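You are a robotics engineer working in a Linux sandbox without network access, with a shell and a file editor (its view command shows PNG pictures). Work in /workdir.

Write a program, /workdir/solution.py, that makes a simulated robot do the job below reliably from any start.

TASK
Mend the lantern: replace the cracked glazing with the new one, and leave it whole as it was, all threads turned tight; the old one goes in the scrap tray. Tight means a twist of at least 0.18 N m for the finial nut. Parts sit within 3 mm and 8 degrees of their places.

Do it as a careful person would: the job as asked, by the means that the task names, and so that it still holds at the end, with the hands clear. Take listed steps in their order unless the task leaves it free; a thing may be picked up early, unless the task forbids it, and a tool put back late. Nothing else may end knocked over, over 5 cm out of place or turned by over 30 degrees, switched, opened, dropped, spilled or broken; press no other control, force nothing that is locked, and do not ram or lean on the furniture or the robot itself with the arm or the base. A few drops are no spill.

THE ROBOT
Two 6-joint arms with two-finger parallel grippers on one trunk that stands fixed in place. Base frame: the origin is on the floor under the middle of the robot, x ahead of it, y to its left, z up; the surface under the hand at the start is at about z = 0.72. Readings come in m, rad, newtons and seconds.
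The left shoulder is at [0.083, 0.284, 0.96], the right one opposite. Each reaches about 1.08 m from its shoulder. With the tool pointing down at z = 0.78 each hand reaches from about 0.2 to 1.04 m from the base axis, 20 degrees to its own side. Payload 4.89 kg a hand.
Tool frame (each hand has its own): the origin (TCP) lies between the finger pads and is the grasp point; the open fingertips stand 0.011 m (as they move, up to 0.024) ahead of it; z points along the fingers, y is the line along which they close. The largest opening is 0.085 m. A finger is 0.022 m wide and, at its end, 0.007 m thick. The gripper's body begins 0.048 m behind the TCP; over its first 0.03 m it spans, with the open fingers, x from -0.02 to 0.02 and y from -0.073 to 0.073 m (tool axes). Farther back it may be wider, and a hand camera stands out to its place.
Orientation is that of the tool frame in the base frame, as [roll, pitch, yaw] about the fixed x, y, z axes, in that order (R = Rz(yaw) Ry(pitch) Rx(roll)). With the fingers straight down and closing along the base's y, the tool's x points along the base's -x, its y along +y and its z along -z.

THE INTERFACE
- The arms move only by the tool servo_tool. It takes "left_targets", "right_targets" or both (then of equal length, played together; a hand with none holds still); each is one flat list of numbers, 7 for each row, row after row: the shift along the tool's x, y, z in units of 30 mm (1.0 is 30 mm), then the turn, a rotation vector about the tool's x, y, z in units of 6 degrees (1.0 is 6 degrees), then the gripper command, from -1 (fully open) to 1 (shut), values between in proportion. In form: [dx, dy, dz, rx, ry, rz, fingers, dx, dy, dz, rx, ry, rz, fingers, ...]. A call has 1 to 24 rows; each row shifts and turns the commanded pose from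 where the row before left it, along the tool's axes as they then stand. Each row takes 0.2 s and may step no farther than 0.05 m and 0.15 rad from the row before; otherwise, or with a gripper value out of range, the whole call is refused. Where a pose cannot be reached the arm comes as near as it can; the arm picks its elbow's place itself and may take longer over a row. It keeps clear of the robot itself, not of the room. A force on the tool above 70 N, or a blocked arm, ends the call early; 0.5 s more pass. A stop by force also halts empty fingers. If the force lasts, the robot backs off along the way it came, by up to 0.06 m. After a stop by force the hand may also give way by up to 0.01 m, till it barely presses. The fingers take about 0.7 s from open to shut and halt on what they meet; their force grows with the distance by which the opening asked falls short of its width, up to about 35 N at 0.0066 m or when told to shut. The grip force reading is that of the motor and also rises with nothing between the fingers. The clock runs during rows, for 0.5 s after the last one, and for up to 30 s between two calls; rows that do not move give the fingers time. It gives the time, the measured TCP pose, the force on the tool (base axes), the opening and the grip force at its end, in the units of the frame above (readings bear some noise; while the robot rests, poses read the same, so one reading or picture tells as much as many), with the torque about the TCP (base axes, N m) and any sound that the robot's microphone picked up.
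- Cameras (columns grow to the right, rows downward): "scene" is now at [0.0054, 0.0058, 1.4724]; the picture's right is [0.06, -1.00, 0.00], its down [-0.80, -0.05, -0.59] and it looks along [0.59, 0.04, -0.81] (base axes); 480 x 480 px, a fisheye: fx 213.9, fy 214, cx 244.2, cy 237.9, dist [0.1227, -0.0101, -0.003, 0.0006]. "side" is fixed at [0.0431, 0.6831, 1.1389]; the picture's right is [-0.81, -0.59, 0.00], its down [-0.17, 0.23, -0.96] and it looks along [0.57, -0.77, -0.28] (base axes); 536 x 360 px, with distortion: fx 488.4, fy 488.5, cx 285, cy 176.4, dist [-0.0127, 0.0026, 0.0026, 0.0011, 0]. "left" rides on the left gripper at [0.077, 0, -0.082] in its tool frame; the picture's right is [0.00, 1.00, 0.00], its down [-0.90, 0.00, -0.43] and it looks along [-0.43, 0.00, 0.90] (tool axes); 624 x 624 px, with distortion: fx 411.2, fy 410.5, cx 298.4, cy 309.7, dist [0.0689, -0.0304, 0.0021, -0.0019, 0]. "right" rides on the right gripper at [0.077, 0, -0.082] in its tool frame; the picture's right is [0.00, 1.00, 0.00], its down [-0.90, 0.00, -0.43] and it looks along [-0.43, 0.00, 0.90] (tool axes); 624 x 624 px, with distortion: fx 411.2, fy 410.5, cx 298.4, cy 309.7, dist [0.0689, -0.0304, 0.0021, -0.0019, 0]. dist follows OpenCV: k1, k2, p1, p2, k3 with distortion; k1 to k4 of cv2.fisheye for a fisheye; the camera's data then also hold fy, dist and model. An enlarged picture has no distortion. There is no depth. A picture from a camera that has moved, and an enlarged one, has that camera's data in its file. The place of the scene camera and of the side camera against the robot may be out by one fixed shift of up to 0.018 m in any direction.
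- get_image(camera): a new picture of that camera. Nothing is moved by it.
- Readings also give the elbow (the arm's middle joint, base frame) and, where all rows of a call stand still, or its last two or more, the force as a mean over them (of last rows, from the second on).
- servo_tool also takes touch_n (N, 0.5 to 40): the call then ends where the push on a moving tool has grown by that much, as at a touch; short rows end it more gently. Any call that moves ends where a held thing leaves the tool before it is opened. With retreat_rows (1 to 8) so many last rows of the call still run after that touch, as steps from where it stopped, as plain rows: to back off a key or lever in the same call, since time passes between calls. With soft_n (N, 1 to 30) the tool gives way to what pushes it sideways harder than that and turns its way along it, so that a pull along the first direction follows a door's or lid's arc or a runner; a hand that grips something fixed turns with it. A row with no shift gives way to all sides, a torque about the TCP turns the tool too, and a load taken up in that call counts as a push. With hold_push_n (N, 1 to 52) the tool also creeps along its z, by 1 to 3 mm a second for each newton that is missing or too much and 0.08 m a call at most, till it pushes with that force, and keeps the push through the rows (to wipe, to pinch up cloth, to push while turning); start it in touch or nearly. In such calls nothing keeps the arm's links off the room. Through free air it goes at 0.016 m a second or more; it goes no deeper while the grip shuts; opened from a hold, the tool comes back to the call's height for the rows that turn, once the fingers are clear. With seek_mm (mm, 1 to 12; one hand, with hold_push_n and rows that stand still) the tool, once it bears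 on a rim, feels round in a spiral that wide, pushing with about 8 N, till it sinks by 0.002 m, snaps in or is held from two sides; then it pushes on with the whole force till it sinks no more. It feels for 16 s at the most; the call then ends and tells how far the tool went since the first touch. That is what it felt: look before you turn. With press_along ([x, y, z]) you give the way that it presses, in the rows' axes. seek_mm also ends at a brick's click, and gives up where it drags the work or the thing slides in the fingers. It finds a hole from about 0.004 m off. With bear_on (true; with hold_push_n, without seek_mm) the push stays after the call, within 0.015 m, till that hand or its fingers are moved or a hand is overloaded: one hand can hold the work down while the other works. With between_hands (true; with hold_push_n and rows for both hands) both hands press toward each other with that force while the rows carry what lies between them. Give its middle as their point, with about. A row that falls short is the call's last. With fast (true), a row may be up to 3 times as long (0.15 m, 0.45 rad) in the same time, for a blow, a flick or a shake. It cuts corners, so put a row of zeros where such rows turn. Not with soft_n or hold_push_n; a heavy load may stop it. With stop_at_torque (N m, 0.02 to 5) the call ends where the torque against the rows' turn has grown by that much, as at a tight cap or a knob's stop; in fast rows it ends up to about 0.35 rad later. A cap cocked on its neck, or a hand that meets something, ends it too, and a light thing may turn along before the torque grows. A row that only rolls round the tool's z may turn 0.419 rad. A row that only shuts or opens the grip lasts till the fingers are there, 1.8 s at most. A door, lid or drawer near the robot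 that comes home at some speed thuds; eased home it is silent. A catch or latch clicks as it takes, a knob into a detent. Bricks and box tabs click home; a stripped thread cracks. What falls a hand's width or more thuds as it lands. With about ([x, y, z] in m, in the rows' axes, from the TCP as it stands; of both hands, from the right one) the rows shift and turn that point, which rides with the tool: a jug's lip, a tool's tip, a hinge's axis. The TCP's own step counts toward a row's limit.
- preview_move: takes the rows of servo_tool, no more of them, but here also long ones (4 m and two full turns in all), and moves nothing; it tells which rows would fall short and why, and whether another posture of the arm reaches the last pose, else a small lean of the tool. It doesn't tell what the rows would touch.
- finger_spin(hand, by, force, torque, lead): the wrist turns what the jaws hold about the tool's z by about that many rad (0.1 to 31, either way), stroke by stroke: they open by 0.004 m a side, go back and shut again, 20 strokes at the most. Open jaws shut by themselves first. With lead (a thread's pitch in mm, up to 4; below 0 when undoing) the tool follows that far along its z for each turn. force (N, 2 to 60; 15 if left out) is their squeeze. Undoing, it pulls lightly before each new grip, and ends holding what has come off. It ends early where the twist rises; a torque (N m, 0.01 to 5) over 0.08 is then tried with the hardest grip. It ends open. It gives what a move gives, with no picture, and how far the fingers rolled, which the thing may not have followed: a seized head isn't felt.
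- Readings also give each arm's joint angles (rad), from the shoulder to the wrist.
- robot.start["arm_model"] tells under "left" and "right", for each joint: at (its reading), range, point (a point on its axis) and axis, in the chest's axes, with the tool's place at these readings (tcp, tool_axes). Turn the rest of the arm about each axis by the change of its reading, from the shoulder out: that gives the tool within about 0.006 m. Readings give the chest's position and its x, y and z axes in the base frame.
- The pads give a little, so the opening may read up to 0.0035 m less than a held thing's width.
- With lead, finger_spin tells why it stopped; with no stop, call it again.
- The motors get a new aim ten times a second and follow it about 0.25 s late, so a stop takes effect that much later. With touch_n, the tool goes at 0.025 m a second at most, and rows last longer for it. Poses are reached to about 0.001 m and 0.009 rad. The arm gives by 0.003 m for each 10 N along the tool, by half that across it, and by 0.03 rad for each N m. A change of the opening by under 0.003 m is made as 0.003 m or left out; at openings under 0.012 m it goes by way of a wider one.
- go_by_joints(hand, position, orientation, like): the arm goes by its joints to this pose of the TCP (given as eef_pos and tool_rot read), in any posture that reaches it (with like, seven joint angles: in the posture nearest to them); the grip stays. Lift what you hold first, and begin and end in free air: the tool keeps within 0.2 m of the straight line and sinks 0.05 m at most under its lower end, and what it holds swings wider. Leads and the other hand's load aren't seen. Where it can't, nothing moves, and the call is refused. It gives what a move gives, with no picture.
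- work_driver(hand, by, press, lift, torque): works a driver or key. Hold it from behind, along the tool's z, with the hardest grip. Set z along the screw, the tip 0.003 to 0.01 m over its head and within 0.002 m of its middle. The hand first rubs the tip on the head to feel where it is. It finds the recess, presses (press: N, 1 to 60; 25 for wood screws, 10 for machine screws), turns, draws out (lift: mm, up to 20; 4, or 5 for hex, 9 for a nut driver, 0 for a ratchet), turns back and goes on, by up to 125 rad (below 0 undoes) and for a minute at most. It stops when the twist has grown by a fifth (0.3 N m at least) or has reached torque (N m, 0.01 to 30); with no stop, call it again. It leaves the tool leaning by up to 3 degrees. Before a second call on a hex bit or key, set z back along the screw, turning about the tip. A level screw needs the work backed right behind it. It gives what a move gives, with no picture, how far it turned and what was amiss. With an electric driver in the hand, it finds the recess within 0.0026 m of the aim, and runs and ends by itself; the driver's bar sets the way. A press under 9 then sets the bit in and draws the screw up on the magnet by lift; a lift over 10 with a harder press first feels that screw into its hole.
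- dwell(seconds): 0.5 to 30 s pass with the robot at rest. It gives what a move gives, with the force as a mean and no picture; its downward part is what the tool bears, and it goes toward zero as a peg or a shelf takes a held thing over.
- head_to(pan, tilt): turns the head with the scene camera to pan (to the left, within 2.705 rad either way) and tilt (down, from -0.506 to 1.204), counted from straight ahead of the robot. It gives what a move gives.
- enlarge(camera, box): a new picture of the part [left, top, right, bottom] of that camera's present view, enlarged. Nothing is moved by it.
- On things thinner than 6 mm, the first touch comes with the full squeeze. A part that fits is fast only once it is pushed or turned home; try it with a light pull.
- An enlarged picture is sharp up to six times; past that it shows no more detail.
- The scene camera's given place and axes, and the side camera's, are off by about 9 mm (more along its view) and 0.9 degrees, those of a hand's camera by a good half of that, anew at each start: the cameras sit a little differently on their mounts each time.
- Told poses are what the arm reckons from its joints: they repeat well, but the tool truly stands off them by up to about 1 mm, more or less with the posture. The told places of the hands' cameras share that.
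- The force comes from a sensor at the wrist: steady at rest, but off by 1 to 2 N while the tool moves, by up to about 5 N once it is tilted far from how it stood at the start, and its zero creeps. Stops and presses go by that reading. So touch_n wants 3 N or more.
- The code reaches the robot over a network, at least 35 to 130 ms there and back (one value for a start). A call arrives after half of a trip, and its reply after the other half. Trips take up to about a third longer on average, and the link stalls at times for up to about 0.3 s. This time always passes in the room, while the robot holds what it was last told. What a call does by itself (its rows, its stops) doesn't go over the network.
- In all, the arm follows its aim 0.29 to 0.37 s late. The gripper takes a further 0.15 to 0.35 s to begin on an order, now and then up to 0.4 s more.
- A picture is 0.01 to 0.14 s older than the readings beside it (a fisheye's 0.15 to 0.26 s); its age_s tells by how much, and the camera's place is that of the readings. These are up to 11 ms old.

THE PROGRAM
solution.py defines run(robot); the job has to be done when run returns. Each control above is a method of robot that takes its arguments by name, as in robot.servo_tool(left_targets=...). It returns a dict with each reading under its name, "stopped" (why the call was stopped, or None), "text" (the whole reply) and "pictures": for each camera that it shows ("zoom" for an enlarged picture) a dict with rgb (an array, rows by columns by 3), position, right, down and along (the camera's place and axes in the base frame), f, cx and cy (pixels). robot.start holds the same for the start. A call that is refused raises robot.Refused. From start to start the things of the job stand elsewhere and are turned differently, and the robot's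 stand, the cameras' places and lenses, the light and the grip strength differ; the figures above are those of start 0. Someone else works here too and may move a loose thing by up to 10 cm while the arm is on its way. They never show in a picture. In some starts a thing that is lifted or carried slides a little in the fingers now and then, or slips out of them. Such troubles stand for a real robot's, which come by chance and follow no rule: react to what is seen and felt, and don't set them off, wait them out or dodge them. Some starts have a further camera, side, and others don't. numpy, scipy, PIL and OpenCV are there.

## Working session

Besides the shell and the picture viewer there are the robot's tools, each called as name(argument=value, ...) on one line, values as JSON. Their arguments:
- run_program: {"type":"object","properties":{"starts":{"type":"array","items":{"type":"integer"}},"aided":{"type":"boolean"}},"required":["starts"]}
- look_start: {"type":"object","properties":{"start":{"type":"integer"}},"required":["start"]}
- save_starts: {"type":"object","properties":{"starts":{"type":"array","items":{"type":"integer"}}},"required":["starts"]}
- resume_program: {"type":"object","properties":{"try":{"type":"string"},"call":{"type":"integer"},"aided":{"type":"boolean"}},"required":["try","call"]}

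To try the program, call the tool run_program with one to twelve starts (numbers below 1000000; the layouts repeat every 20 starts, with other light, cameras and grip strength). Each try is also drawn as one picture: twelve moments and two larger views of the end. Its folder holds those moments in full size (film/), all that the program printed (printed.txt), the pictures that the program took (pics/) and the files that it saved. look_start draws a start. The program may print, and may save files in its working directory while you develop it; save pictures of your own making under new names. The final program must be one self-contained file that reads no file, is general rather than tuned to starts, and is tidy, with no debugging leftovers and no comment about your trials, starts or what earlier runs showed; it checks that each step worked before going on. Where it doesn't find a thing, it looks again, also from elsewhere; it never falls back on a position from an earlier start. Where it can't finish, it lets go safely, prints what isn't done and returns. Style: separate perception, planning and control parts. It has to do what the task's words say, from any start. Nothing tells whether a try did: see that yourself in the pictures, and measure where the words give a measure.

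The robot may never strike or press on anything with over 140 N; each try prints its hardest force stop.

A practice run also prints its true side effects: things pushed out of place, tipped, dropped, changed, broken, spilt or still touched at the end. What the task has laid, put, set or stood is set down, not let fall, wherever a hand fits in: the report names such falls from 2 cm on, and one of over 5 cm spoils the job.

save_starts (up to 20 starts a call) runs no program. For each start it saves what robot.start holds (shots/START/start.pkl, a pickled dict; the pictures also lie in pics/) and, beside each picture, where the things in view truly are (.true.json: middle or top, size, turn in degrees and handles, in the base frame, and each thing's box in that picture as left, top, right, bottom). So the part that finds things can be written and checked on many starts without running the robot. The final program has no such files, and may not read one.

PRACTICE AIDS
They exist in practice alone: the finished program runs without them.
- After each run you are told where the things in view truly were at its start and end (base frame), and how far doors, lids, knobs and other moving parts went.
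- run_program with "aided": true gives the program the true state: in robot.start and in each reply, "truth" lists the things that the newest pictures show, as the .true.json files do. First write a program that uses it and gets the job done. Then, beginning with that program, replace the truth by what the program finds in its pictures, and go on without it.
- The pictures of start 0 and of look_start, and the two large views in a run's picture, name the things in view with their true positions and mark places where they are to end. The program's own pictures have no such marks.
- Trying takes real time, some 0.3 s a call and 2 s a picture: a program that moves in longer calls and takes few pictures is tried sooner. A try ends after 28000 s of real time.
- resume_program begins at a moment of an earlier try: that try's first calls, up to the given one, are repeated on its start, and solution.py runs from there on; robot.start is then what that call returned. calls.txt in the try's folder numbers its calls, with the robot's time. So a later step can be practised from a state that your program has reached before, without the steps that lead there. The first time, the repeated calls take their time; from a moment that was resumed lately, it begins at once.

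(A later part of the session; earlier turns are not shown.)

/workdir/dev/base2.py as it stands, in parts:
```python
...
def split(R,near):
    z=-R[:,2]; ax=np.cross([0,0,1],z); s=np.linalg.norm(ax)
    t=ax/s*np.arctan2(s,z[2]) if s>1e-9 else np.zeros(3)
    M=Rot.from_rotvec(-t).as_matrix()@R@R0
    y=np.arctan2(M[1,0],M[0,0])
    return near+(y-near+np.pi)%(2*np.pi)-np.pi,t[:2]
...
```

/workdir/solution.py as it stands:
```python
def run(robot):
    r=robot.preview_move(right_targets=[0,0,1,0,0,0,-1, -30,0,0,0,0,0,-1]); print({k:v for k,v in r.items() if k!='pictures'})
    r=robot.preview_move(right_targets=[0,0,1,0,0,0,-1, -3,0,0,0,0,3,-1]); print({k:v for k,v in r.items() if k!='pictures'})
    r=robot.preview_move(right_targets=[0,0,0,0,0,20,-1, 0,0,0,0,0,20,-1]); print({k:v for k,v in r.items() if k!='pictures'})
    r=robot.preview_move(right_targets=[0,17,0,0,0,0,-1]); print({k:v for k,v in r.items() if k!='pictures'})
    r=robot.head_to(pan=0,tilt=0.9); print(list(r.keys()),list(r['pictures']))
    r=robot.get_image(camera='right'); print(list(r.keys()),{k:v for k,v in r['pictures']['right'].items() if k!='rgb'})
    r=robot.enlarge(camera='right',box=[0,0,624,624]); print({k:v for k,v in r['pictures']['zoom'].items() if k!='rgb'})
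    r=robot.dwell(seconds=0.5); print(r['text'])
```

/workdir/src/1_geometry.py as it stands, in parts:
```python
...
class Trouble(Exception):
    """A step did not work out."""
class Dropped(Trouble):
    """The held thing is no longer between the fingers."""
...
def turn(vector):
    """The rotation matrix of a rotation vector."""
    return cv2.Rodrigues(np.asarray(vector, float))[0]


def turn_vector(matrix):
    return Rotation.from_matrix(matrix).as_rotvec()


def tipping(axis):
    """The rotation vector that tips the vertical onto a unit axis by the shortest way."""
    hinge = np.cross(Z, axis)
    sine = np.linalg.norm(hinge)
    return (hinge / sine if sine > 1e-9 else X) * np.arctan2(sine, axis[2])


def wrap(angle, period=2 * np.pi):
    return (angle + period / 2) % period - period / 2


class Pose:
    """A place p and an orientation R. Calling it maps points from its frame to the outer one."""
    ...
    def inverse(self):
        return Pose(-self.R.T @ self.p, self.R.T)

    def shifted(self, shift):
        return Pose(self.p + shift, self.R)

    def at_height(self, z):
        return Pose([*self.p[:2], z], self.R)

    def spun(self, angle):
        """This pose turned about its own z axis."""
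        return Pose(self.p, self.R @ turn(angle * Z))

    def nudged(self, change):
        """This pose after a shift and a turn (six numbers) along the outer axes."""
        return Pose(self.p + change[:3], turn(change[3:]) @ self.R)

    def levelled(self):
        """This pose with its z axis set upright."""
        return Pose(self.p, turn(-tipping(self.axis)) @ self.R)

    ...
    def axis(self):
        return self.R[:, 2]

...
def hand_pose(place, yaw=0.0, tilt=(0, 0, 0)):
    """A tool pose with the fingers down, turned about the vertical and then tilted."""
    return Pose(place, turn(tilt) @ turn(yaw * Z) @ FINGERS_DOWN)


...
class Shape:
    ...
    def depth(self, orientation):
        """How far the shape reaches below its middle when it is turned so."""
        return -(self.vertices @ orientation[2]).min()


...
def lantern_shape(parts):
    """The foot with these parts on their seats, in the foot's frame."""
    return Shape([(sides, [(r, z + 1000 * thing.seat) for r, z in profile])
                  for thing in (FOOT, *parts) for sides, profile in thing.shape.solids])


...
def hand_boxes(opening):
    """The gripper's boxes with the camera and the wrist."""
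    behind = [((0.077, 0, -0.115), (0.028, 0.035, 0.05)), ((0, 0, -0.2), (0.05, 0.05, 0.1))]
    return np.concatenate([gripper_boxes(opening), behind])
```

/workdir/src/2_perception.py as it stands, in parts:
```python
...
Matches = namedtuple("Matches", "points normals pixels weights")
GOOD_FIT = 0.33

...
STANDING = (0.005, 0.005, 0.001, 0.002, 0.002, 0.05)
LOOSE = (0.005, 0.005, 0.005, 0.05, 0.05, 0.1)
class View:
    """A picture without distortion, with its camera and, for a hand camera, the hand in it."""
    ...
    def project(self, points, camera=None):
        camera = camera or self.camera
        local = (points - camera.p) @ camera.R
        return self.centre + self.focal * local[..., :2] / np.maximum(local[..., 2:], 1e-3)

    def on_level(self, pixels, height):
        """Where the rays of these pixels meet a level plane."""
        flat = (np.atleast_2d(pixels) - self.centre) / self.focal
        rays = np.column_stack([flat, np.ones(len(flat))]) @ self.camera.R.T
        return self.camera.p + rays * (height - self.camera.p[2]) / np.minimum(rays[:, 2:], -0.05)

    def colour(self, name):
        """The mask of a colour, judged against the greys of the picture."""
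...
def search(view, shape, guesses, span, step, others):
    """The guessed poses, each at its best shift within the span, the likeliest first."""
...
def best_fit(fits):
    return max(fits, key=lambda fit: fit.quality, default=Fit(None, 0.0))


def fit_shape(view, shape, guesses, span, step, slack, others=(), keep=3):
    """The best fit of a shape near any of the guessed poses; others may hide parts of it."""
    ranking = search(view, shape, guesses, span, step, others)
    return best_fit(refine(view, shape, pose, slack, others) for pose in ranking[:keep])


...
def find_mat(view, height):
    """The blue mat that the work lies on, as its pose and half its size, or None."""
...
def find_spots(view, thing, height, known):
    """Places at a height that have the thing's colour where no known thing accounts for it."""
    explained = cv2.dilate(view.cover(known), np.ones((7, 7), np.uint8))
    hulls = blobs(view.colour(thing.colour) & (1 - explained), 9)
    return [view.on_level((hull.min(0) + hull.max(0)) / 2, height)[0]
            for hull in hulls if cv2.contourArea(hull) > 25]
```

```bash
cd /workdir/src; sed -i 's/^GOOD_FIT = 0.33/GOOD_FIT = 0.52/; s/^STANDING = .*/STANDING = (0.005, 0.005, 0.003, 0.002, 0.002, 0.05)/' 2_perception.py
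cat >> 2_perception.py <<'E'


def follow(view, thing, shape, pose, others):
    """Fit a thing that should still be about where it was."""
    if thing in (FOOT, TRAY):
        guesses, slack = [pose.levelled().spun(angle) for angle in (-0.06, 0, 0.06)], STANDING
    else:
        guesses, slack = [pose.spun(angle) for angle in (-0.17, 0, 0.17)], LOOSE
    return fit_shape(view, shape, guesses, (0.012, 0.012, 0.006), 0.002, slack, others)


def attitudes(thing, leans, step):
    """Orientations of a thing with its axis at these leans, about a step apart."""
    for lean in leans:
        ways = max(1, round(2 * np.pi * np.sin(lean) / step))
        spins = max(1, round(thing.period / step))
        for way, spin in itertools.product(range(ways), range(spins)):
            hinge = turn(2 * np.pi * way / ways * Z) @ X
            yield turn(lean * hinge) @ turn(thing.period * spin / spins * Z)


def recognise(view, thing, shape, spot, floor, others):
    """Fit a thing that stands upright on about this floor, near the ray to a spot."""
    place = view.on_level(view.project(spot), floor + shape.depth(np.eye(3)))[0]
    if thing is FOOT:
        place[:2] = spot[:2]
    guesses = [Pose(place, R) for R in attitudes(thing, [0], 0.13)]
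    span = 0.045 if thing is FOOT else 0.03
    rough = search(view, shape, guesses, (span, span, 0.009), 0.003, others)[:3]
    return best_fit(follow(view, thing, shape, pose, others) for pose in rough)


def recognise_tipped(view, thing, place_for, leans, span, others):
    """Fit a thing that leans or lies; place_for tells about where it is for an orientation."""
    guesses = [Pose(place_for(R), R) for R in attitudes(thing, leans, 0.26)]
    jogs = [np.r_[0, 0, 0, jog] for jog in itertools.product((-0.09, 0, 0.09), repeat=3)]
    return best_fit(fit_shape(view, thing.shape, [pose.nudged(jog) for jog in jogs], (0.006,) * 3,
                              0.0015, LOOSE, others, keep=2)
                    for pose in search(view, thing.shape, guesses, span, 0.003, others)[:8])


class HandCamera:
    """The camera on one arm. Until it is calibrated its mount is taken as told."""

    def __init__(self, robot, arm):
        self.robot, self.arm = robot, arm
        self.mount_error, self.calibrated = Pose(), False
        self.whole = View(robot.get_image(camera=arm.side)["pictures"][arm.side])
        self.mount = arm.tool.inverse() @ self.whole.told

    def look(self, at=None, radius=0.0):
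        """A view of all that the camera sees, or enlarged round a point."""
        box = np.r_[0, 0, self.whole.size]
        if at is not None:
            camera = self.arm.tool @ self.mount @ self.mount_error
            half = self.whole.focal * radius / max(camera.inverse()(at)[2], 0.05)
            half = np.clip(half, self.whole.size.min() / 12, self.whole.size.min() / 2)
            middle = np.clip(self.whole.project(at, camera), half, self.whole.size - half)
            box = np.r_[middle - half, middle + half]
        reply = self.robot.enlarge(camera=self.arm.side, box=[int(edge) for edge in box])
        return View(reply["pictures"]["zoom"], self.mount_error, self.arm.tool, self.arm.opening)

    def measure_hold(self, thing, expected):
        """The pose of a held thing in the tool frame, or None. It may have slid or pivoted."""
        tool = self.arm.tool
        view = self.look(tool(expected.p), thing.shape.radius + 0.018)
        for pivots, slide in (((0,), 0.008), (np.arange(-0.6, 0.61, 0.1), 0.018)):
            guesses = [tool @ Pose(expected.p, turn(pivot * Y) @ expected.R).spun(spin)
                       for pivot in pivots for spin in (0, thing.period / 2)]
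            fit = fit_shape(view, thing.shape, guesses, (slide, slide, slide), slide / 8, LOOSE)
            if fit.quality > GOOD_FIT:
                return tool.inverse() @ fit.pose
        return None


def scene_view(robot, pan, tilt):
    """The middle of the scene camera's view with the head turned so."""
    robot.head_to(pan=pan, tilt=tilt)
    robot.dwell(seconds=0.5)
    return View(robot.enlarge(camera="scene", box=[125, 120, 365, 360])["pictures"]["zoom"])
E
cat > 3_planning.py <<'E'


# ==================================================================================================
# Planning: what stands where, and which places and grips are clear
# ==================================================================================================

class Bench:
    """The mat, the things whose poses are known, and the parts that sit on the foot."""

    def __init__(self, mat, mat_half):
        self.mat, self.mat_half = mat, mat_half
        self.poses = {}
        self.stack = (OLD_GLAZING, ROOF, NUT)

    @property
    def floor(self):
        return self.mat.p[2]

    @property
    def travel_height(self):
        """The TCP height at which a held part passes over the lantern."""
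        return self.floor + 0.225

    def shape_of(self, thing):
        return lantern_shape(self.stack) if thing is FOOT else thing.shape

    def seat_of(self, thing):
        return self.poses[FOOT] @ Pose(thing.seat * Z)

    def pose_of(self, thing):
        if thing in self.stack:
            return self.seat_of(thing) if FOOT in self.poses else None
        return self.poses.get(thing)

    def forget(self, thing):
        self.poses.pop(thing, None)
        self.stack = tuple(part for part in self.stack if part is not thing)

    def placed(self, but=None):
        """The (shape, pose) pairs of the known things, save one."""
        stack = tuple(part for part in self.stack if part is not but)
        return [(lantern_shape(stack) if thing is FOOT else thing.shape, pose)
                for thing, pose in self.poses.items() if thing is not but]

    def over_lantern(self, point):
        return np.linalg.norm((point - self.poses[FOOT].p)[:2]) < 0.025

    def in_tray(self, point):
        local = self.poses[TRAY].inverse()(point)
        return abs(local[:2]).max() < 0.04 and local[2] < 0.03

    def misfit(self, thing, pose):
        """By what distance and what angle a part is off its seat."""
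        off = self.seat_of(thing).inverse() @ pose
        return np.linalg.norm(off.p), max(off.lean, abs(wrap(off.yaw, thing.period)))

    def in_work_area(self, point):
        """Whether a point is near the mat and not behind it, where the leaflet shows the parts."""
        ahead, aside, _ = self.mat.inverse()(point)
        return -0.45 < ahead < self.mat_half[0] + 0.04 and abs(aside) < self.mat_half[1] + 0.3

    def floor_at(self, points):
        on_mat = (abs(self.mat.inverse()(points)[..., :2]) < self.mat_half).all(-1)
        return self.floor - MAT_THICKNESS * ~on_mat

    def obstacles(self, but=None):
        """Points on the known things and on the leaflet that leans back behind the mat."""
        leaflet = [(self.mat_half[0] + 0.008 + 0.36 * z, y, z)
                   for z in np.arange(0, 0.27, 0.015) for y in np.arange(-0.3, 0.31, 0.015)]
        return np.concatenate([self.mat(leaflet)]
                              + [pose(shape.points) for shape, pose in self.placed(but)])

    def viewpoints(self, near):
        """Hand poses for a wide look, beginning over a point and going round it."""
        yield hand_pose([near[0] - 0.04, near[1], self.floor + 0.34])
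        for ahead, aside, yaw in ((-0.06, 0, 0), (-0.03, 0.15, -0.9), (-0.03, -0.15, 0.9),
                                  (-0.25, 0, 0)):
            yield hand_pose(self.mat([ahead, aside, 0.37]), yaw)


def alike(thing, pose):
    """All the poses in which a thing looks as it does in this one."""
    return [pose.spun(k * thing.period) for k in range(thing.folds)]


def nearest_alike(thing, pose, model):
    """The one of them that is turned most like the model."""
    return max(alike(thing, pose), key=lambda other: np.trace(other.R.T @ model.R))


def usual_hold(thing):
    """The pose of a thing in the tool frame when it is taken from above."""
    return Pose(thing.hold * Z, FINGERS_DOWN)


def heading(tool):
    """The hand's turn about the vertical; at zero its camera is on the robot's side."""
    return Pose(R=tool.R @ FINGERS_DOWN).yaw


def clearance(tool, opening, obstacles):
    """How far the hand stays from the nearest obstacle point; below zero it meets one."""
    boxes = hand_boxes(opening)
    return (abs(tool.inverse()(obstacles)[:, None] - boxes[:, 0]) - boxes[:, 1]).max(2).min()


def roomiest(bench, thing, pose, hold, opening):
    """The poses alike to this one that leave the hand room, the best first."""
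    obstacles, ranking = bench.obstacles(but=thing), []
    for option in alike(thing, pose):
        tool = option @ hold.inverse()
        room = clearance(tool, opening, obstacles)
        if room > -0.002:
            ranking.append((min(room, 0.012) - 0.003 * abs(heading(tool)), option))
    return [option for _, option in sorted(ranking, key=lambda entry: -entry[0])]


def free_place(bench, thing, arm_base):
    """An upright pose for a thing on a clear piece of the mat, rather near the arm's base."""
    axes = [np.arange(-half, half, 0.01) for half in bench.mat_half]
    local = np.stack(np.meshgrid(*axes, [thing.shape.depth(np.eye(3))]), -1).reshape(-1, 3)
    places = bench.mat(local)
    things = np.concatenate([pose(shape.points[::3]) for shape, pose in bench.placed(but=thing)])
    to_things = np.linalg.norm(places[:, None, :2] - things[:, :2], axis=2).min(1)
    to_rim = (bench.mat_half - abs(local[:, :2])).min(1)
    to_arm = np.linalg.norm(places[:, :2] - arm_base[:2], axis=1)
    merit = np.minimum(np.minimum(to_things, to_rim + 0.01), 0.065) - 0.06 * to_arm
    return Pose(places[merit.argmax()], bench.mat.R)


def calibration_poses(lantern):
    """Hand poses that see the lantern from several sides."""
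    for yaw in (0, -1.6, 1.6):
        yield hand_pose(lantern + 0.155 * Z, yaw)
    for tilt in (0.35 * X, -0.35 * X, -0.3 * Y):
        yield hand_pose(lantern + 0.175 * turn(tilt) @ Z, 0, tilt)
E
cat > 4_control.py <<'E'


# ==================================================================================================
# Control: moving an arm, gripping, pressing and turning
# ==================================================================================================

SHUT = 1.0
ROW_SHIFT, ROW_TURN, ROWS_PER_CALL = 0.03, np.radians(6), 24
REST = {"left": hand_pose([0.33, 0.68, 1.1], 0.5), "right": hand_pose([0.42, -0.42, 1.1])}


class Arm:
    """One arm. The rows that it is sent are steps from the commanded pose, so that is kept here."""

    def __init__(self, robot, side):
        self.robot, self.side, self.reply = robot, side, robot.start
        self.base = np.array(robot.start["arm_model"][side]["point"][0])
        self.aim, self.fingers = self.tool, -1.0
        self.thing, self.hold = None, None

    def reading(self, name):
        return np.array(self.reply[f"{self.side}_{name}"])

    @property
    def tool(self):
        return Pose(self.reading("eef_pos"),
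                    Rotation.from_euler("xyz", self.reading("tool_rot")).as_matrix())

    @property
    def opening(self):
        return float(self.reading("width"))

    @property
    def held_pose(self):
        return self.tool @ self.hold

    @property
    def neutral_heading(self):
        """The heading at which the wrist's last joint is in the middle of its range."""
        return self.reading("joint angles")[0] * (1 if self.side == "right" else -1)

    def wrist_angle(self, tool):
        return wrap(heading(tool) - self.neutral_heading)

    def row(self, shift=np.zeros(3), rotation=np.zeros(3)):
        return [*(shift / ROW_SHIFT), *(rotation / ROW_TURN), self.fingers]

    def rows_to(self, goal, step, turn_step=0.14):
        """Rows along a straight line to a pose, turning the way that the wrist has room for."""
        ends = [np.r_[pose.p, self.neutral_heading + self.wrist_angle(pose), tipping(-pose.axis)]
                for pose in (self.aim, goal)]
        way = ends[1] - ends[0]
        count = max(np.linalg.norm(way[:3]) / step, (abs(way[3]) + np.linalg.norm(way[4:])) / turn_step)
        poses = [hand_pose(at[:3], at[3], at[4:]) for at in np.linspace(*ends, int(count) + 2)]
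        steps = [before.inverse() @ after for before, after in zip(poses, poses[1:])]
        return [self.row(one.p, turn_vector(one.R)) for one in steps]

    def targets(self, rows):
        return {f"{self.side}_targets": [float(number) for row in rows for number in row]}

    def reaches(self, goal):
        reply = self.robot.preview_move(**self.targets(self.rows_to(goal, 0.1, 0.5)))
        return "every row is in reach" in reply["text"]

    def play(self, rows, goal=None, **options):
        """Run rows that lead to the goal. Tells whether they were stopped on the way."""
        for first in range(0, len(rows), ROWS_PER_CALL):
            self.reply = self.robot.servo_tool(**self.targets(rows[first:first + ROWS_PER_CALL]),
                                               **options)
            stopped = bool(self.reply["stopped"])
            if stopped:
                break
        self.aim = self.tool if stopped or goal is None else goal
        if self.thing and self.opening < self.thing.width - 0.004:
            self.reply = self.robot.dwell(seconds=1.5)
            if self.opening < 0.005:
                thing, self.thing = self.thing, None
                raise Dropped(f"the {thing.name} slipped out of the fingers")
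        return stopped

    def probe(self, goal, step, force):
        """Move toward a pose till a touch of this force. Tells whether there was one."""
        return self.play(self.rows_to(goal, step), goal, touch_n=force)

    def move(self, goal, step=0.04):
        """Move through free air."""
        if self.play(self.rows_to(goal, step) + [self.row()], goal):
            raise Trouble(f"the {self.side} arm was stopped on its way")
        miss = self.tool.inverse() @ goal
        if np.linalg.norm(miss.p) > 0.005 or np.linalg.norm(turn_vector(miss.R)) > 0.05:
            self.aim = self.tool
            raise Trouble(f"the {self.side} arm fell short of its goal")

    def rise(self, height):
        if self.aim.p[2] < height - 0.001:
            self.move(self.aim.at_height(height), 0.02)

    def travel(self, goal, height):
        """Up to a height that clears everything, across, and down to the goal."""
        self.rise(height)
        over = goal.at_height(max(height, goal.p[2]))
        if not self.reaches(over):
            raise Trouble(f"a place is out of the {self.side} arm's reach")
        self.move(over)
        if goal.p[2] < height:
            self.move(goal, 0.02)

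    def aim_for(self, pose):
        """The command that brings the held thing to a pose, allowing for the arm's present lag."""
        return pose @ self.held_pose.inverse() @ self.aim

    def open(self, opening):
        self.thing, self.fingers = None, max(1 - 2 * opening / WIDEST_OPENING, -1.0)
        self.play([self.row()], self.aim)

    def shut(self, width):
        """Shut the fingers. Tells whether they met something of about this width."""
        self.fingers = SHUT
        self.play([self.row()], self.aim)
        return abs(self.opening - width) < 0.003

    def feel_in(self):
        """Press the held part down and feel round for the way in."""
        self.play([self.row()] * 4, hold_push_n=10, seek_mm=4)

    def roll(self, angle, step=0.41, **options):
        """Turn about the tool's axis, clockwise from above for a positive angle."""
        count = int(np.ceil(abs(angle) / step))
        rows = [self.row(rotation=angle / count * Z)] * count
        return self.play(rows, self.aim.spun(angle), **options)

    def wind_to(self, wrist_angle):
        """Roll till the wrist's last joint is this far from the middle of its range."""
        return self.roll(self.wrist_angle(self.aim) - wrist_angle)

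    def rest_reading(self, name, count=1):
        """The mean of a few readings taken at rest."""
        readings = []
        for _ in range(count):
            self.reply = self.robot.dwell(seconds=0.5)
            readings.append(self.reading(name))
        return np.mean(readings, 0)


class NutDriver:
    """Turns the nut in strokes of the wrist; the hand stands round the nut, open, on its axis."""

    STROKE = 10 * NUT.period
    LEAD = THREAD_PITCH * STROKE / (2 * np.pi)
    OPENING = NUT.width + 0.016
    SNUG, TIGHT, ENOUGH = 0.1, 0.3, 0.23

    def __init__(self, arm):
        self.arm = arm

    def grip_for_stroke(self, way):
        """Let go, wind back as far as the flats allow and grip; way is 1 to do up, -1 to undo."""
        arm = self.arm
        arm.open(self.OPENING)
        start = way * self.STROKE / 2
        arm.wind_to(start + wrap(arm.wrist_angle(arm.aim) - start, NUT.period))
        if not arm.shut(NUT.width):
            raise Trouble("the fingers missed the nut")

    def comes_free(self):
        """Pull lightly. If the thread still holds the nut, go back down."""
        arm, start = self.arm, self.arm.aim
        before = arm.rest_reading("mean force")[2]
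        arm.move(start.shifted(0.003 * Z), 0.001)
        if before - arm.rest_reading("mean force")[2] < 3.5:
            return True
        arm.move(start, 0.001)
        return False

    def undo(self, height):
        """Take off the nut, which stands this high over its seat; the hand ends holding it."""
        arm = self.arm
        for _ in range(14):
            self.grip_for_stroke(-1)
            arm.move(arm.aim.shifted(self.LEAD / 2 * Z))
            if arm.roll(-self.STROKE):
                raise Trouble("the hand was stopped while undoing the nut")
            arm.move(arm.aim.shifted(self.LEAD / 2 * Z))
            height += self.LEAD
            if height > THREAD_LENGTH - 0.0005 and self.comes_free():
                return
        raise Trouble("the nut does not come off")

    def run_down(self, height):
        """Do up the nut, which stands this high over its seat, till it is snug."""
        arm = self.arm
        for _ in range(14):
            self.grip_for_stroke(1)
            arm.move(arm.aim.shifted(-self.LEAD * Z))
            height -= self.LEAD
            if arm.roll(self.STROKE, 0.41 if height > 0.0012 else 0.1, stop_at_torque=self.SNUG):
                return
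        raise Trouble("the nut does not take the thread")

    def tighten(self):
        """Turn on in small steps. Gives the greatest twist that the nut stood."""
        arm, twist = self.arm, 0.0
        arm.open(self.OPENING)
        if arm.wrist_angle(arm.aim) < -1.0:
            arm.roll(-4 * NUT.period)
        zero = arm.rest_reading("torque", 4)[2]
        if not arm.shut(NUT.width):
            raise Trouble("the fingers missed the nut")
        for _ in range(30):
            arm.roll(0.05, 0.025)
            if arm.reading("torque")[2] - zero > self.ENOUGH:
                twist = max(twist, arm.rest_reading("torque", 3)[2] - zero)
                if twist > self.TIGHT:
                    break
        arm.open(self.OPENING)
        return twist
E
cat > 5_job.py <<'E'


# ==================================================================================================
# The job
# ==================================================================================================

TRIES = 6
HEAD_TURNS = ((0, 0.9), (0.35, 0.85), (-0.35, 0.85), (0, 0.65), (0, 1.15))
EASY_REACH = 0.84


class Job:
    def __init__(self, robot):
        self.robot, self.bench = robot, None
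        self.arms = [Arm(robot, side) for side in ("right", "left")]
        self.cameras = {arm: HandCamera(robot, arm) for arm in self.arms}
        self.arm, self.nut_twist = self.arms[0], 0.0

    @property
    def camera(self):
        return self.cameras[self.arm]

    def steps(self):
        """What is to be done, in order."""
        return [
            ("find the lantern, the tray and the new glazing", self.survey),
            ("take off the nut", lambda: self.put_aside(NUT)),
            ("take off the roof", lambda: self.put_aside(ROOF)),
            ("put the cracked glazing in the scrap tray", self.scrap),
            ("put on the new glazing", lambda: self.put_on(NEW_GLAZING)),
            ("put on the roof", lambda: self.put_on(ROOF)),
            ("put on the nut and turn it tight", self.fasten),
            ("check the finished work", self.inspect)]

    def attempt(self, step):
        """Do a step; after a trouble get the hand free and begin the step anew."""
        for tries_left in reversed(range(TRIES)):
            try:
                return step()
            except (Trouble, self.robot.Refused) as trouble:
                print(f"trouble: {trouble}")
                self.free_hand()
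                if not tries_left:
                    raise Trouble(trouble) from trouble

    # ---- Finding things -------------------------------------------------------------------------

    def survey(self):
        for arm in self.arms:
            arm.travel(REST[arm.side], REST[arm.side].p[2])
        for pan, tilt in HEAD_TURNS:
            mat = find_mat(scene_view(self.robot, pan, tilt), TABLE_HEIGHT + MAT_THICKNESS)
            if mat:
                break
        else:
            raise Trouble("the mat with the work is not to be seen")
        bench = self.bench = Bench(*mat)
        self.find(FOOT)
        self.calibrate()
        floor = bench.poses[FOOT].p[2] - FOOT.shape.depth(np.eye(3))
        self.travel(hand_pose(bench.mat([-0.06, 0, 0.37])))
        bench.mat, bench.mat_half = (find_mat(self.camera.look(), floor)
                                     or (bench.mat.at_height(floor), bench.mat_half))
        self.find(TRAY)
        self.find(NEW_GLAZING)

    def calibrate(self):
        camera, bench = self.camera, self.bench
        lantern, views = bench.poses[FOOT], []
        camera.mount_error = Pose()
        for pose in calibration_poses(lantern.p):
            self.travel(pose)
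            views.append(camera.look(lantern.p, 0.1))
        camera.mount_error, bench.poses[FOOT] = calibrate(views, bench.shape_of(FOOT), lantern)
        camera.calibrated = True

    def others(self, thing):
        """What may hide a thing from the camera."""
        held = [(self.arm.thing.shape, self.arm.held_pose)] if self.arm.thing else []
        return self.bench.placed(but=thing) + held

    def see(self, thing, expected):
        """The pose of a thing if it shows near the expected one, else None."""
        shape = self.bench.shape_of(thing)
        view = self.camera.look(expected.p, shape.radius + 0.02)
        fit = follow(view, thing, shape, expected, self.others(thing))
        return fit.pose if fit.quality > GOOD_FIT else None

    def still_there(self, thing):
        """Look at a thing that stands by itself and note how it stands."""
        pose = self.see(thing, self.bench.poses[thing])
        if pose is not None:
            self.bench.poses[thing] = pose
        return pose is not None

    def find(self, thing):
        """Look for a thing from above, from one viewpoint after the other."""
        bench = self.bench
        last = bench.poses.pop(thing, None)
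        near = self.arm.tool.p if last is None and thing.width else (last or bench.mat).p
        for viewpoint in bench.viewpoints(near):
            self.arm.rise(bench.travel_height)
            if self.arm.reaches(viewpoint):
                self.travel(viewpoint)
                fit = self.scan(thing)
                if fit.quality > GOOD_FIT:
                    bench.poses[thing] = fit.pose
                    return
        raise Trouble(f"the {thing.name} is not to be found")

    def scan(self, thing):
        """The best fit of a thing at the places that have its colour."""
        bench, others, shape = self.bench, self.others(thing), self.bench.shape_of(thing)
        height = bench.floor + (0.11 if thing is FOOT else shape.depth(np.eye(3)))
        spots = find_spots(self.camera.look(), thing, height, others)
        spots = [spot for spot in spots if bench.in_work_area(spot)][:5]
        views = [self.camera.look(spot, shape.radius + 0.04) for spot in spots]
        return best_fit(recognise(view, thing, shape, spot, bench.floor, others)
                        for view, spot in zip(views, spots))

    def hover_over(self, thing, pose_over):
        """Go to the pose that belongs over a standing thing, and follow it if it was moved."""
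        for _ in range(TRIES):
            if thing in self.bench.poses:
                self.travel(pose_over())
                if self.still_there(thing):
                    return
            self.find(thing)
        raise Trouble(f"the {thing.name} is not where it was seen")

    # ---- Handling -------------------------------------------------------------------------------

    def travel(self, goal):
        self.arm.travel(goal, self.bench.travel_height)

    def choose_arm(self, point):
        """Bring the arm that suits a point into use and send the other one to rest."""
        spans = {arm: np.linalg.norm((point - arm.base)[:2]) for arm in self.arms}
        arm = min(self.arms, key=lambda arm: max(spans[arm], EASY_REACH))
        if arm is not self.arm:
            self.travel(REST[self.arm.side])
            self.arm = arm
        if not self.camera.calibrated:
            self.hover_over(FOOT, lambda: hand_pose(self.bench.poses[FOOT].p + 0.155 * Z))
            self.calibrate()

    def plan(self, thing, pose, hold, opening):
        """Of the poses alike to this one, the best that the hand can take a thing from or to."""
        for option in roomiest(self.bench, thing, pose, hold, opening):
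            if self.arm.reaches(option @ hold.inverse()):
                return option
        raise Trouble(f"the hand has no room at the {thing.name}")

    def close_in(self, thing):
        """Bring the open fingers round a thing, looking again on the way. Gives its pose."""
        bench, hold, opening = self.bench, usual_hold(thing), thing.width + 0.024
        standing = FOOT if thing in bench.stack else thing
        for _ in range(TRIES):
            if standing not in bench.poses:
                self.find(standing)
            self.choose_arm(bench.pose_of(thing).p)
            arm = self.arm
            arm.open(opening)
            self.hover_over(standing, lambda: hand_pose(
                [*bench.pose_of(thing).p[:2], bench.travel_height]))
            pose = self.plan(thing, settled(bench.pose_of(thing)), hold, opening)
            self.travel((pose @ hold.inverse()).shifted(0.045 * pose.axis))
            for _ in range(3):
                pose = self.see(thing, pose)
                if pose is None:
                    break
                grip = settled(pose) @ hold.inverse()
                if np.linalg.norm(grip.p - arm.tool.p) < 0.0012:
                    return pose
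                if arm.probe(grip.shifted(arm.aim.p - arm.tool.p), 0.005, 6):
                    break
            else:
                return pose
            self.find(standing)
        raise Trouble(f"the fingers did not get round the {thing.name}")

    def take(self, thing):
        """Pick a thing up, from the lantern or from wherever it is."""
        pose = self.close_in(thing)
        arm, bench = self.arm, self.bench
        if thing is NUT and bench.over_lantern(pose.p):
            NutDriver(arm).undo(pose.p[2] - bench.seat_of(NUT).p[2])
        elif not arm.shut(thing.width):
            raise Trouble(f"the fingers missed the {thing.name}")
        bench.forget(thing)
        arm.thing, arm.hold = thing, usual_hold(thing)
        if arm.probe(arm.aim.shifted((thing.entry + 0.004) * Z), 0.004, 15):
            raise Trouble(f"the {thing.name} sticks")
        arm.rise(bench.travel_height)
        self.check_hold()

    def check_hold(self):
        """Measure how the held thing sits between the fingers."""
        arm = self.arm
        hold = self.camera.measure_hold(arm.thing, arm.hold)
        if hold is None:
            arm.play([arm.row()], arm.aim)
            raise Trouble(f"the {arm.thing.name} does not show between the fingers")
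        arm.hold = hold

    def over(self, pose):
        """The hand pose at travel height from which the held thing can go down to a pose."""
        arm = self.arm
        pose = self.plan(arm.thing, pose, arm.hold, arm.thing.width + 0.014)
        return (pose @ arm.hold.inverse()).at_height(self.bench.travel_height)

    def lower(self, pose):
        """Lower the held thing toward a pose till it touches. Gives how high over it it stays."""
        arm = self.arm
        pose = nearest_alike(arm.thing, pose, arm.held_pose)
        touched = arm.probe(arm.aim_for(pose.shifted(-0.004 * Z)), 0.003, 5)
        self.check_hold()
        if not touched:
            raise Trouble(f"the {arm.thing.name} found nothing to stand on")
        return arm.held_pose.p[2] - pose.p[2]

    def let_go(self):
        """Open, draw back and make sure that the thing stays where it was put."""
        arm, thing = self.arm, self.arm.thing
        self.bench.poses[thing] = arm.held_pose
        arm.open(thing.width + 0.014)
        arm.move(arm.aim.shifted(-0.045 * arm.aim.axis), 0.015)
        if not self.still_there(thing):
            self.find(thing)

    def set_down(self, pose):
        """Stand the held thing at a pose under the hand."""
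        arm = self.arm
        pose = nearest_alike(arm.thing, pose, arm.held_pose)
        arm.move(arm.aim_for(pose.shifted(0.06 * Z)), 0.02)
        self.check_hold()
        if self.lower(pose) > 0.004:
            raise Trouble(f"something is in the way of the {arm.thing.name}")
        self.let_go()

    def park(self):
        """Stand the held thing on a clear piece of the mat."""
        place = free_place(self.bench, self.arm.thing, self.arm.base)
        self.travel(self.over(place))
        self.set_down(place)

    def seat(self, height):
        """Bring the held part onto the lantern, till it is about this high over its seat."""
        arm, bench, thing = self.arm, self.bench, self.arm.thing
        self.hover_over(FOOT, lambda: self.over(bench.seat_of(thing)))
        for _ in range(4):
            for _ in range(2):
                self.check_hold()
                seat = nearest_alike(thing, bench.seat_of(thing), arm.held_pose)
                arm.move(arm.aim_for(seat.shifted((thing.entry + 0.01) * Z)), 0.012)
                if not self.still_there(FOOT):
                    raise Trouble("the lantern is not under the hand")
            goal = bench.seat_of(thing).shifted(height * Z)
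            if self.lower(goal) > 0.0015:
                arm.feel_in()
                self.check_hold()
            if arm.held_pose.p[2] - goal.p[2] < 0.0015:
                return
            arm.move(arm.aim.shifted(0.008 * Z), 0.004)
        raise Trouble(f"the {thing.name} does not go onto its seat")

    def free_hand(self):
        """Stand whatever is held on the mat, open the fingers and lift the hand clear."""
        arm = self.arm
        for _ in range(3):
            try:
                if arm.thing:
                    arm.rise(self.bench.travel_height)
                    self.park()
                if arm.fingers == SHUT:
                    arm.open(arm.opening + 0.016)
                if self.bench:
                    arm.rise(self.bench.travel_height)
                return
            except (Trouble, self.robot.Refused) as trouble:
                print(f"trouble: {trouble}")

    # ---- The steps ------------------------------------------------------------------------------

    def put_aside(self, thing):
        self.take(thing)
        self.park()

    def scrap(self):
        bench = self.bench
        if OLD_GLAZING not in bench.stack:
            self.find(OLD_GLAZING)
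        if not bench.in_tray(bench.pose_of(OLD_GLAZING).p):
            self.take(OLD_GLAZING)
            rise = TRAY_FLOOR + GLAZING_SHAPE.depth(np.eye(3)) - TRAY_SHAPE.depth(np.eye(3))
            self.hover_over(TRAY, lambda: self.over(bench.poses[TRAY].shifted(rise * Z)))
            self.set_down(bench.poses[TRAY].shifted(rise * Z))
        if not (self.still_there(TRAY) and bench.in_tray(bench.poses[OLD_GLAZING].p)):
            raise Trouble("the cracked glazing is not in the tray")

    def put_on(self, thing):
        bench = self.bench
        self.take(thing)
        self.seat(0.0)
        self.let_go()
        distance, angle = bench.misfit(thing, bench.poses[thing])
        if distance > 0.002 or angle > 0.06:
            raise Trouble(f"the {thing.name} does not sit right")
        bench.forget(thing)
        bench.stack += (thing,)

    def fasten(self):
        bench = self.bench
        if NUT not in bench.poses or not bench.over_lantern(bench.poses[NUT].p):
            self.take(NUT)
            self.seat(THREAD_LENGTH)
            self.let_go()
        height = self.close_in(NUT).p[2] - bench.seat_of(NUT).p[2]
        driver = NutDriver(self.arm)
        driver.run_down(height)
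        self.nut_twist = driver.tighten()
        self.arm.move(self.arm.aim.shifted(0.03 * Z), 0.01)
        bench.poses[NUT] = bench.seat_of(NUT)
        if not self.still_there(NUT) or bench.misfit(NUT, bench.poses[NUT])[0] > 0.002:
            raise Trouble("the nut is not down on the roof")
        if self.nut_twist < driver.ENOUGH:
            raise Trouble("the nut is not tight")
        bench.forget(NUT)
        bench.stack += (NUT,)

    def inspect(self):
        bench = self.bench
        self.hover_over(FOOT, lambda: hand_pose(bench.poses[FOOT].p + 0.17 * Z))
        self.travel(REST[self.arm.side])


def settled(pose):
    """A pose, set upright if it leans by no more than a fit's noise."""
    return pose.levelled() if pose.lean < 0.05 else pose


def run(robot):
    job = Job(robot)
    steps = job.steps()
    for number, (_, step) in enumerate(steps):
        try:
            job.attempt(step)
        except Trouble as trouble:
            print(f"Giving up: {trouble}.")
            print("Not done: " + "; ".join(name for name, _ in steps[number:]) + ".")
            return
    print(f"The lantern is mended; its nut stood a twist of {job.nut_twist:.2f} N m.")
E
cat > ../dev/harness.py <<'E'


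# ---- development harness ----
import pickle as _pickle, contextlib as _ctx, traceback as _tb, time as _time, sys as _sys
_LOG=[]; _S={}
np.set_printoptions(suppress=True,precision=1,linewidth=200)
_NAMES={NUT:'finial nut',ROOF:'lantern roof',OLD_GLAZING:'cracked glazing',NEW_GLAZING:'new glazing',FOOT:'lantern foot',TRAY:'scrap tray'}
def _where(n=3):
    return '<'.join([f.name for f in _tb.extract_stack() if f.name[0] not in '_<' and f.name not in('call','look','play','run','attempt','wrapper')][::-1][:n])
class _Spy:
    def __init__(s,r): s._r=r; s.start=r.start; s.Refused=r.Refused; s.T={}
    def __getattr__(s,name):
        f=getattr(s._r,name)
        def call(**kw):
            try: r=f(**kw)
            except s.Refused as e: print('   REFUSED',name,_where(),e); raise
            T={x['name']:x for x in r.get('truth',[])}; s.T.update(T); _S['n']=_S.get('n',0)+1
            j=_S.get('job')
            if name=='enlarge':
                pic=dict(r['pictures']['zoom']); pic['rgb']=cv2.imencode('.png',pic['rgb'])[1]; me=j.camera.mount_error; a=j.arm
                _LOG.append(dict(tag=_where(2),side=kw['camera'],pos=a.tool.p,rot=a.tool.R,width=a.opening,pic=pic,truth=T,me=(me.p,me.R)))
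            if name=='servo_tool':
                d='left' if 'left_targets' in kw else 'right'; opt={k:v for k,v in kw.items() if 'targets' not in k}
                heard=[x for x in r['text'].split('\n') if 'heard' in x]
                if r['stopped'] or heard or 'seek_mm' in opt or np.linalg.norm(r[d+'_wrist_force'])>5 or 'tighten' in _where(4) or 'roll' in _where(1) and r[d+'_width']<0.03:
                    print(f"   c{_S['n']} t{r['t']} {_where()} {r[d+'_eef_pos']} F{r[d+'_wrist_force']} T{r[d+'_torque'][2]} w{r[d+'_width']}",(r['stopped'] or '')[:90],heard or '')
            if name=='preview_move' and 'every' not in r['text']: print('   preview',_where(),r['text'][:120])
            return r
        return call
def _err(thing,pose):
    t=_S['spy'].T.get(_NAMES[thing])
    return '' if not t or pose is None else f"err {(pose.p-t['centre'])*1000} tilt {t['tilt']}"
def _fmt(p): return 'None' if p is None else f"{p.p*1000} lean {np.degrees(p.lean):.1f} yaw {np.degrees(p.yaw):.1f}"
def _wrap(o,name,after):
    f=getattr(o,name) if not isinstance(o,dict) else o[name]
    def wrapper(*a,**k):
        t=_time.process_time(); r=f(*a,**k); after(a,r,_time.process_time()-t); return r
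    o.__setitem__(name,wrapper) if isinstance(o,dict) else setattr(o,name,wrapper)
_wrap(globals(),'fit_shape',lambda a,r,t:_S.__setitem__('q',r.quality))
_wrap(Job,'see',lambda a,r,t:print(f"p{len(_LOG)-1} c{_S['n']} see {a[1].name} [{_where(2)}] q{_S['q']:.2f} {_fmt(r)} {_err(a[1],r)}"))
_wrap(Job,'scan',lambda a,r,t:print(f"p{len(_LOG)-1} c{_S['n']} scan {a[1].name} q{r.quality:.2f} {_fmt(r.pose)} {_err(a[1],r.pose)} cpu {t:.1f}"))
_wrap(HandCamera,'measure_hold',lambda a,r,t:print(f"p{len(_LOG)-1} c{_S['n']} hold {a[1].name} [{_where(3)[11:]}] q{_S['q']:.2f}",None if r is None else f"{r.p*1000} lean {180-np.degrees(r.lean):.1f} at {(a[0].arm.tool@r).p*1000} {_err(a[1],a[0].arm.tool@r)}"))
_wrap(Job,'lower',lambda a,r,t:print(f"lower {a[0].arm.thing.name} [{_where(1)}] off {(a[0].arm.held_pose.p-a[1].p)*1000}"))
_wrap(Job,'calibrate',lambda a,r,t:print('calibrated',a[0].arm.side,a[0].camera.mount_error.p*1000,_fmt(a[0].bench.poses[FOOT]),_err(FOOT,a[0].bench.poses[FOOT])))
_wrap(Job,'__init__',lambda a,r,t:_S.__setitem__('job',a[0]))
_run=run
def run(robot):
    _S['spy']=_Spy(robot)
    try:
        with open('out.txt','w') as f, _ctx.redirect_stdout(f):
            try: globals().get('_experiment',_run)(_S['spy'])
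            except Exception: _tb.print_exc(file=f)
    finally: _pickle.dump(_LOG,open('log.pkl','wb'))
    lines=open('out.txt').read().split('\n')
    print('\n'.join(l[:150] for l in lines[:-3] if l.startswith(('trouble','Giving','Trace','EXP')))[-900:]); print('\n'.join(l[:150] for l in lines[-3:]))
E
cat > ../mk.sh <<'E'
#!/bin/bash
cd /workdir
cat src/[1-5]_*.py > solution.py
[ -n "$1" ] && cat dev/harness.py >> solution.py
[ -n "$2" ] && cat "$2" >> solution.py
python3 -c "import ast;exec(open('solution.py').read())" && wc -l solution.py
E
cd ..; chmod +x mk.sh; ./mk.sh dev
```

```text
1289 solution.py
```

run_program(starts=[0,18], aided=true)

```text
start 0: the program ran to its end; ended at 363 s after 316 calls; force stops 0; side effects: none; picture: runs/013_start0/film.png
truly, at the start (base frame, m): new glazing middle [0.504, 0.278, 0.757], turned 34.0 degrees; lantern roof middle [0.49, 0.05, 0.846], turned -90.0 degrees; finial nut middle [0.49, 0.05, 0.874], turned -90.0 degrees; cracked glazing middle [0.49, 0.05, 0.811], turned -90.0 degrees; lantern scrap top [0.49, -0.115, 0.733], turned -90.0 degrees; scrap tray middle [0.49, -0.115, 0.74], turned -90.0 degrees; lantern foot middle [0.49, 0.05, 0.799], turned -90.0 degrees; stern lantern board middle [0.54, 0.05, 0.724], turned -90.0 degrees; stern lantern leaflet middle [0.818, 0.104, 0.853], turned -86.0 degrees
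truly, at the end (base frame, m): new glazing middle [0.504, 0.278, 0.757], turned 34.0 degrees; lantern roof middle [0.607, -0.037, 0.742], turned -90.0 degrees; finial nut middle [0.608, -0.148, 0.744], turned -46.0 degrees; cracked glazing middle [0.492, -0.115, 0.761], turned -90.0 degrees; lantern scrap top [0.49, -0.115, 0.733], turned -90.0 degrees; lantern foot middle [0.49, 0.05, 0.799], turned -90.0 degrees; scrap tray middle [0.49, -0.115, 0.74], turned -90.0 degrees; stern lantern board middle [0.54, 0.05, 0.724], turned -90.0 degrees
trouble: the cracked glazing is not in the tray
trouble: the cracked glazing is not to be found
trouble: the cracked glazing is not to be found
trouble: the cracked glazing is not to be found
trouble: the cracked glazing is not to be found
trouble: the cracked glazing is not to be found
Giving up: the cracked glazing is not to be found.
Not done: put the cracked glazing in the scrap tray; put on the new glazing; put on the roof; put on the nut and turn it tight; check the finished wor

start 18: the program ran to its end; ended at 510 s after 434 calls; force stops 0; side effects: none; picture: runs/013_start18/film.png
truly, at the start (base frame, m): new glazing middle [0.496, 0.066, 0.753], turned -106.0 degrees; lantern roof middle [0.59, -0.05, 0.846], turned -90.0 degrees; finial nut middle [0.59, -0.05, 0.874], turned -90.0 degrees; cracked glazing middle [0.59, -0.05, 0.811], turned -90.0 degrees; lantern scrap top [0.59, -0.215, 0.733], turned -90.0 degrees; scrap tray middle [0.59, -0.215, 0.74], turned -90.0 degrees; lantern foot middle [0.59, -0.05, 0.799], turned -90.0 degrees; stern lantern board middle [0.64, -0.05, 0.724], turned -90.0 degrees
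truly, at the end (base frame, m): new glazing middle [0.496, 0.065, 0.753], turned -107.0 degrees; lantern roof middle [0.705, -0.248, 0.742], turned -90.0 degrees; finial nut middle [0.705, -0.137, 0.744], turned -15.0 degrees; cracked glazing middle [0.592, -0.215, 0.761], turned -90.0 degrees; lantern scrap top [0.59, -0.215, 0.733], turned -90.0 degrees; lantern foot middle [0.589, -0.051, 0.799], turned -89.0 degrees; scrap tray middle [0.59, -0.215, 0.74], turned -90.0 degrees
trouble: the new glazing is not to be found
trouble: the new glazing is not to be found
trouble: the new glazing is not to be found
trouble: the new glazing is not to be found
trouble: the new glazing is not to be found
trouble: the new glazing is not to be found
trouble: the new glazing is not to be found
Giving up: the new glazing is not to be found.
Not done: put on the new glazing; put on the roof; put on the nut and turn it tight; check the finished work.
```

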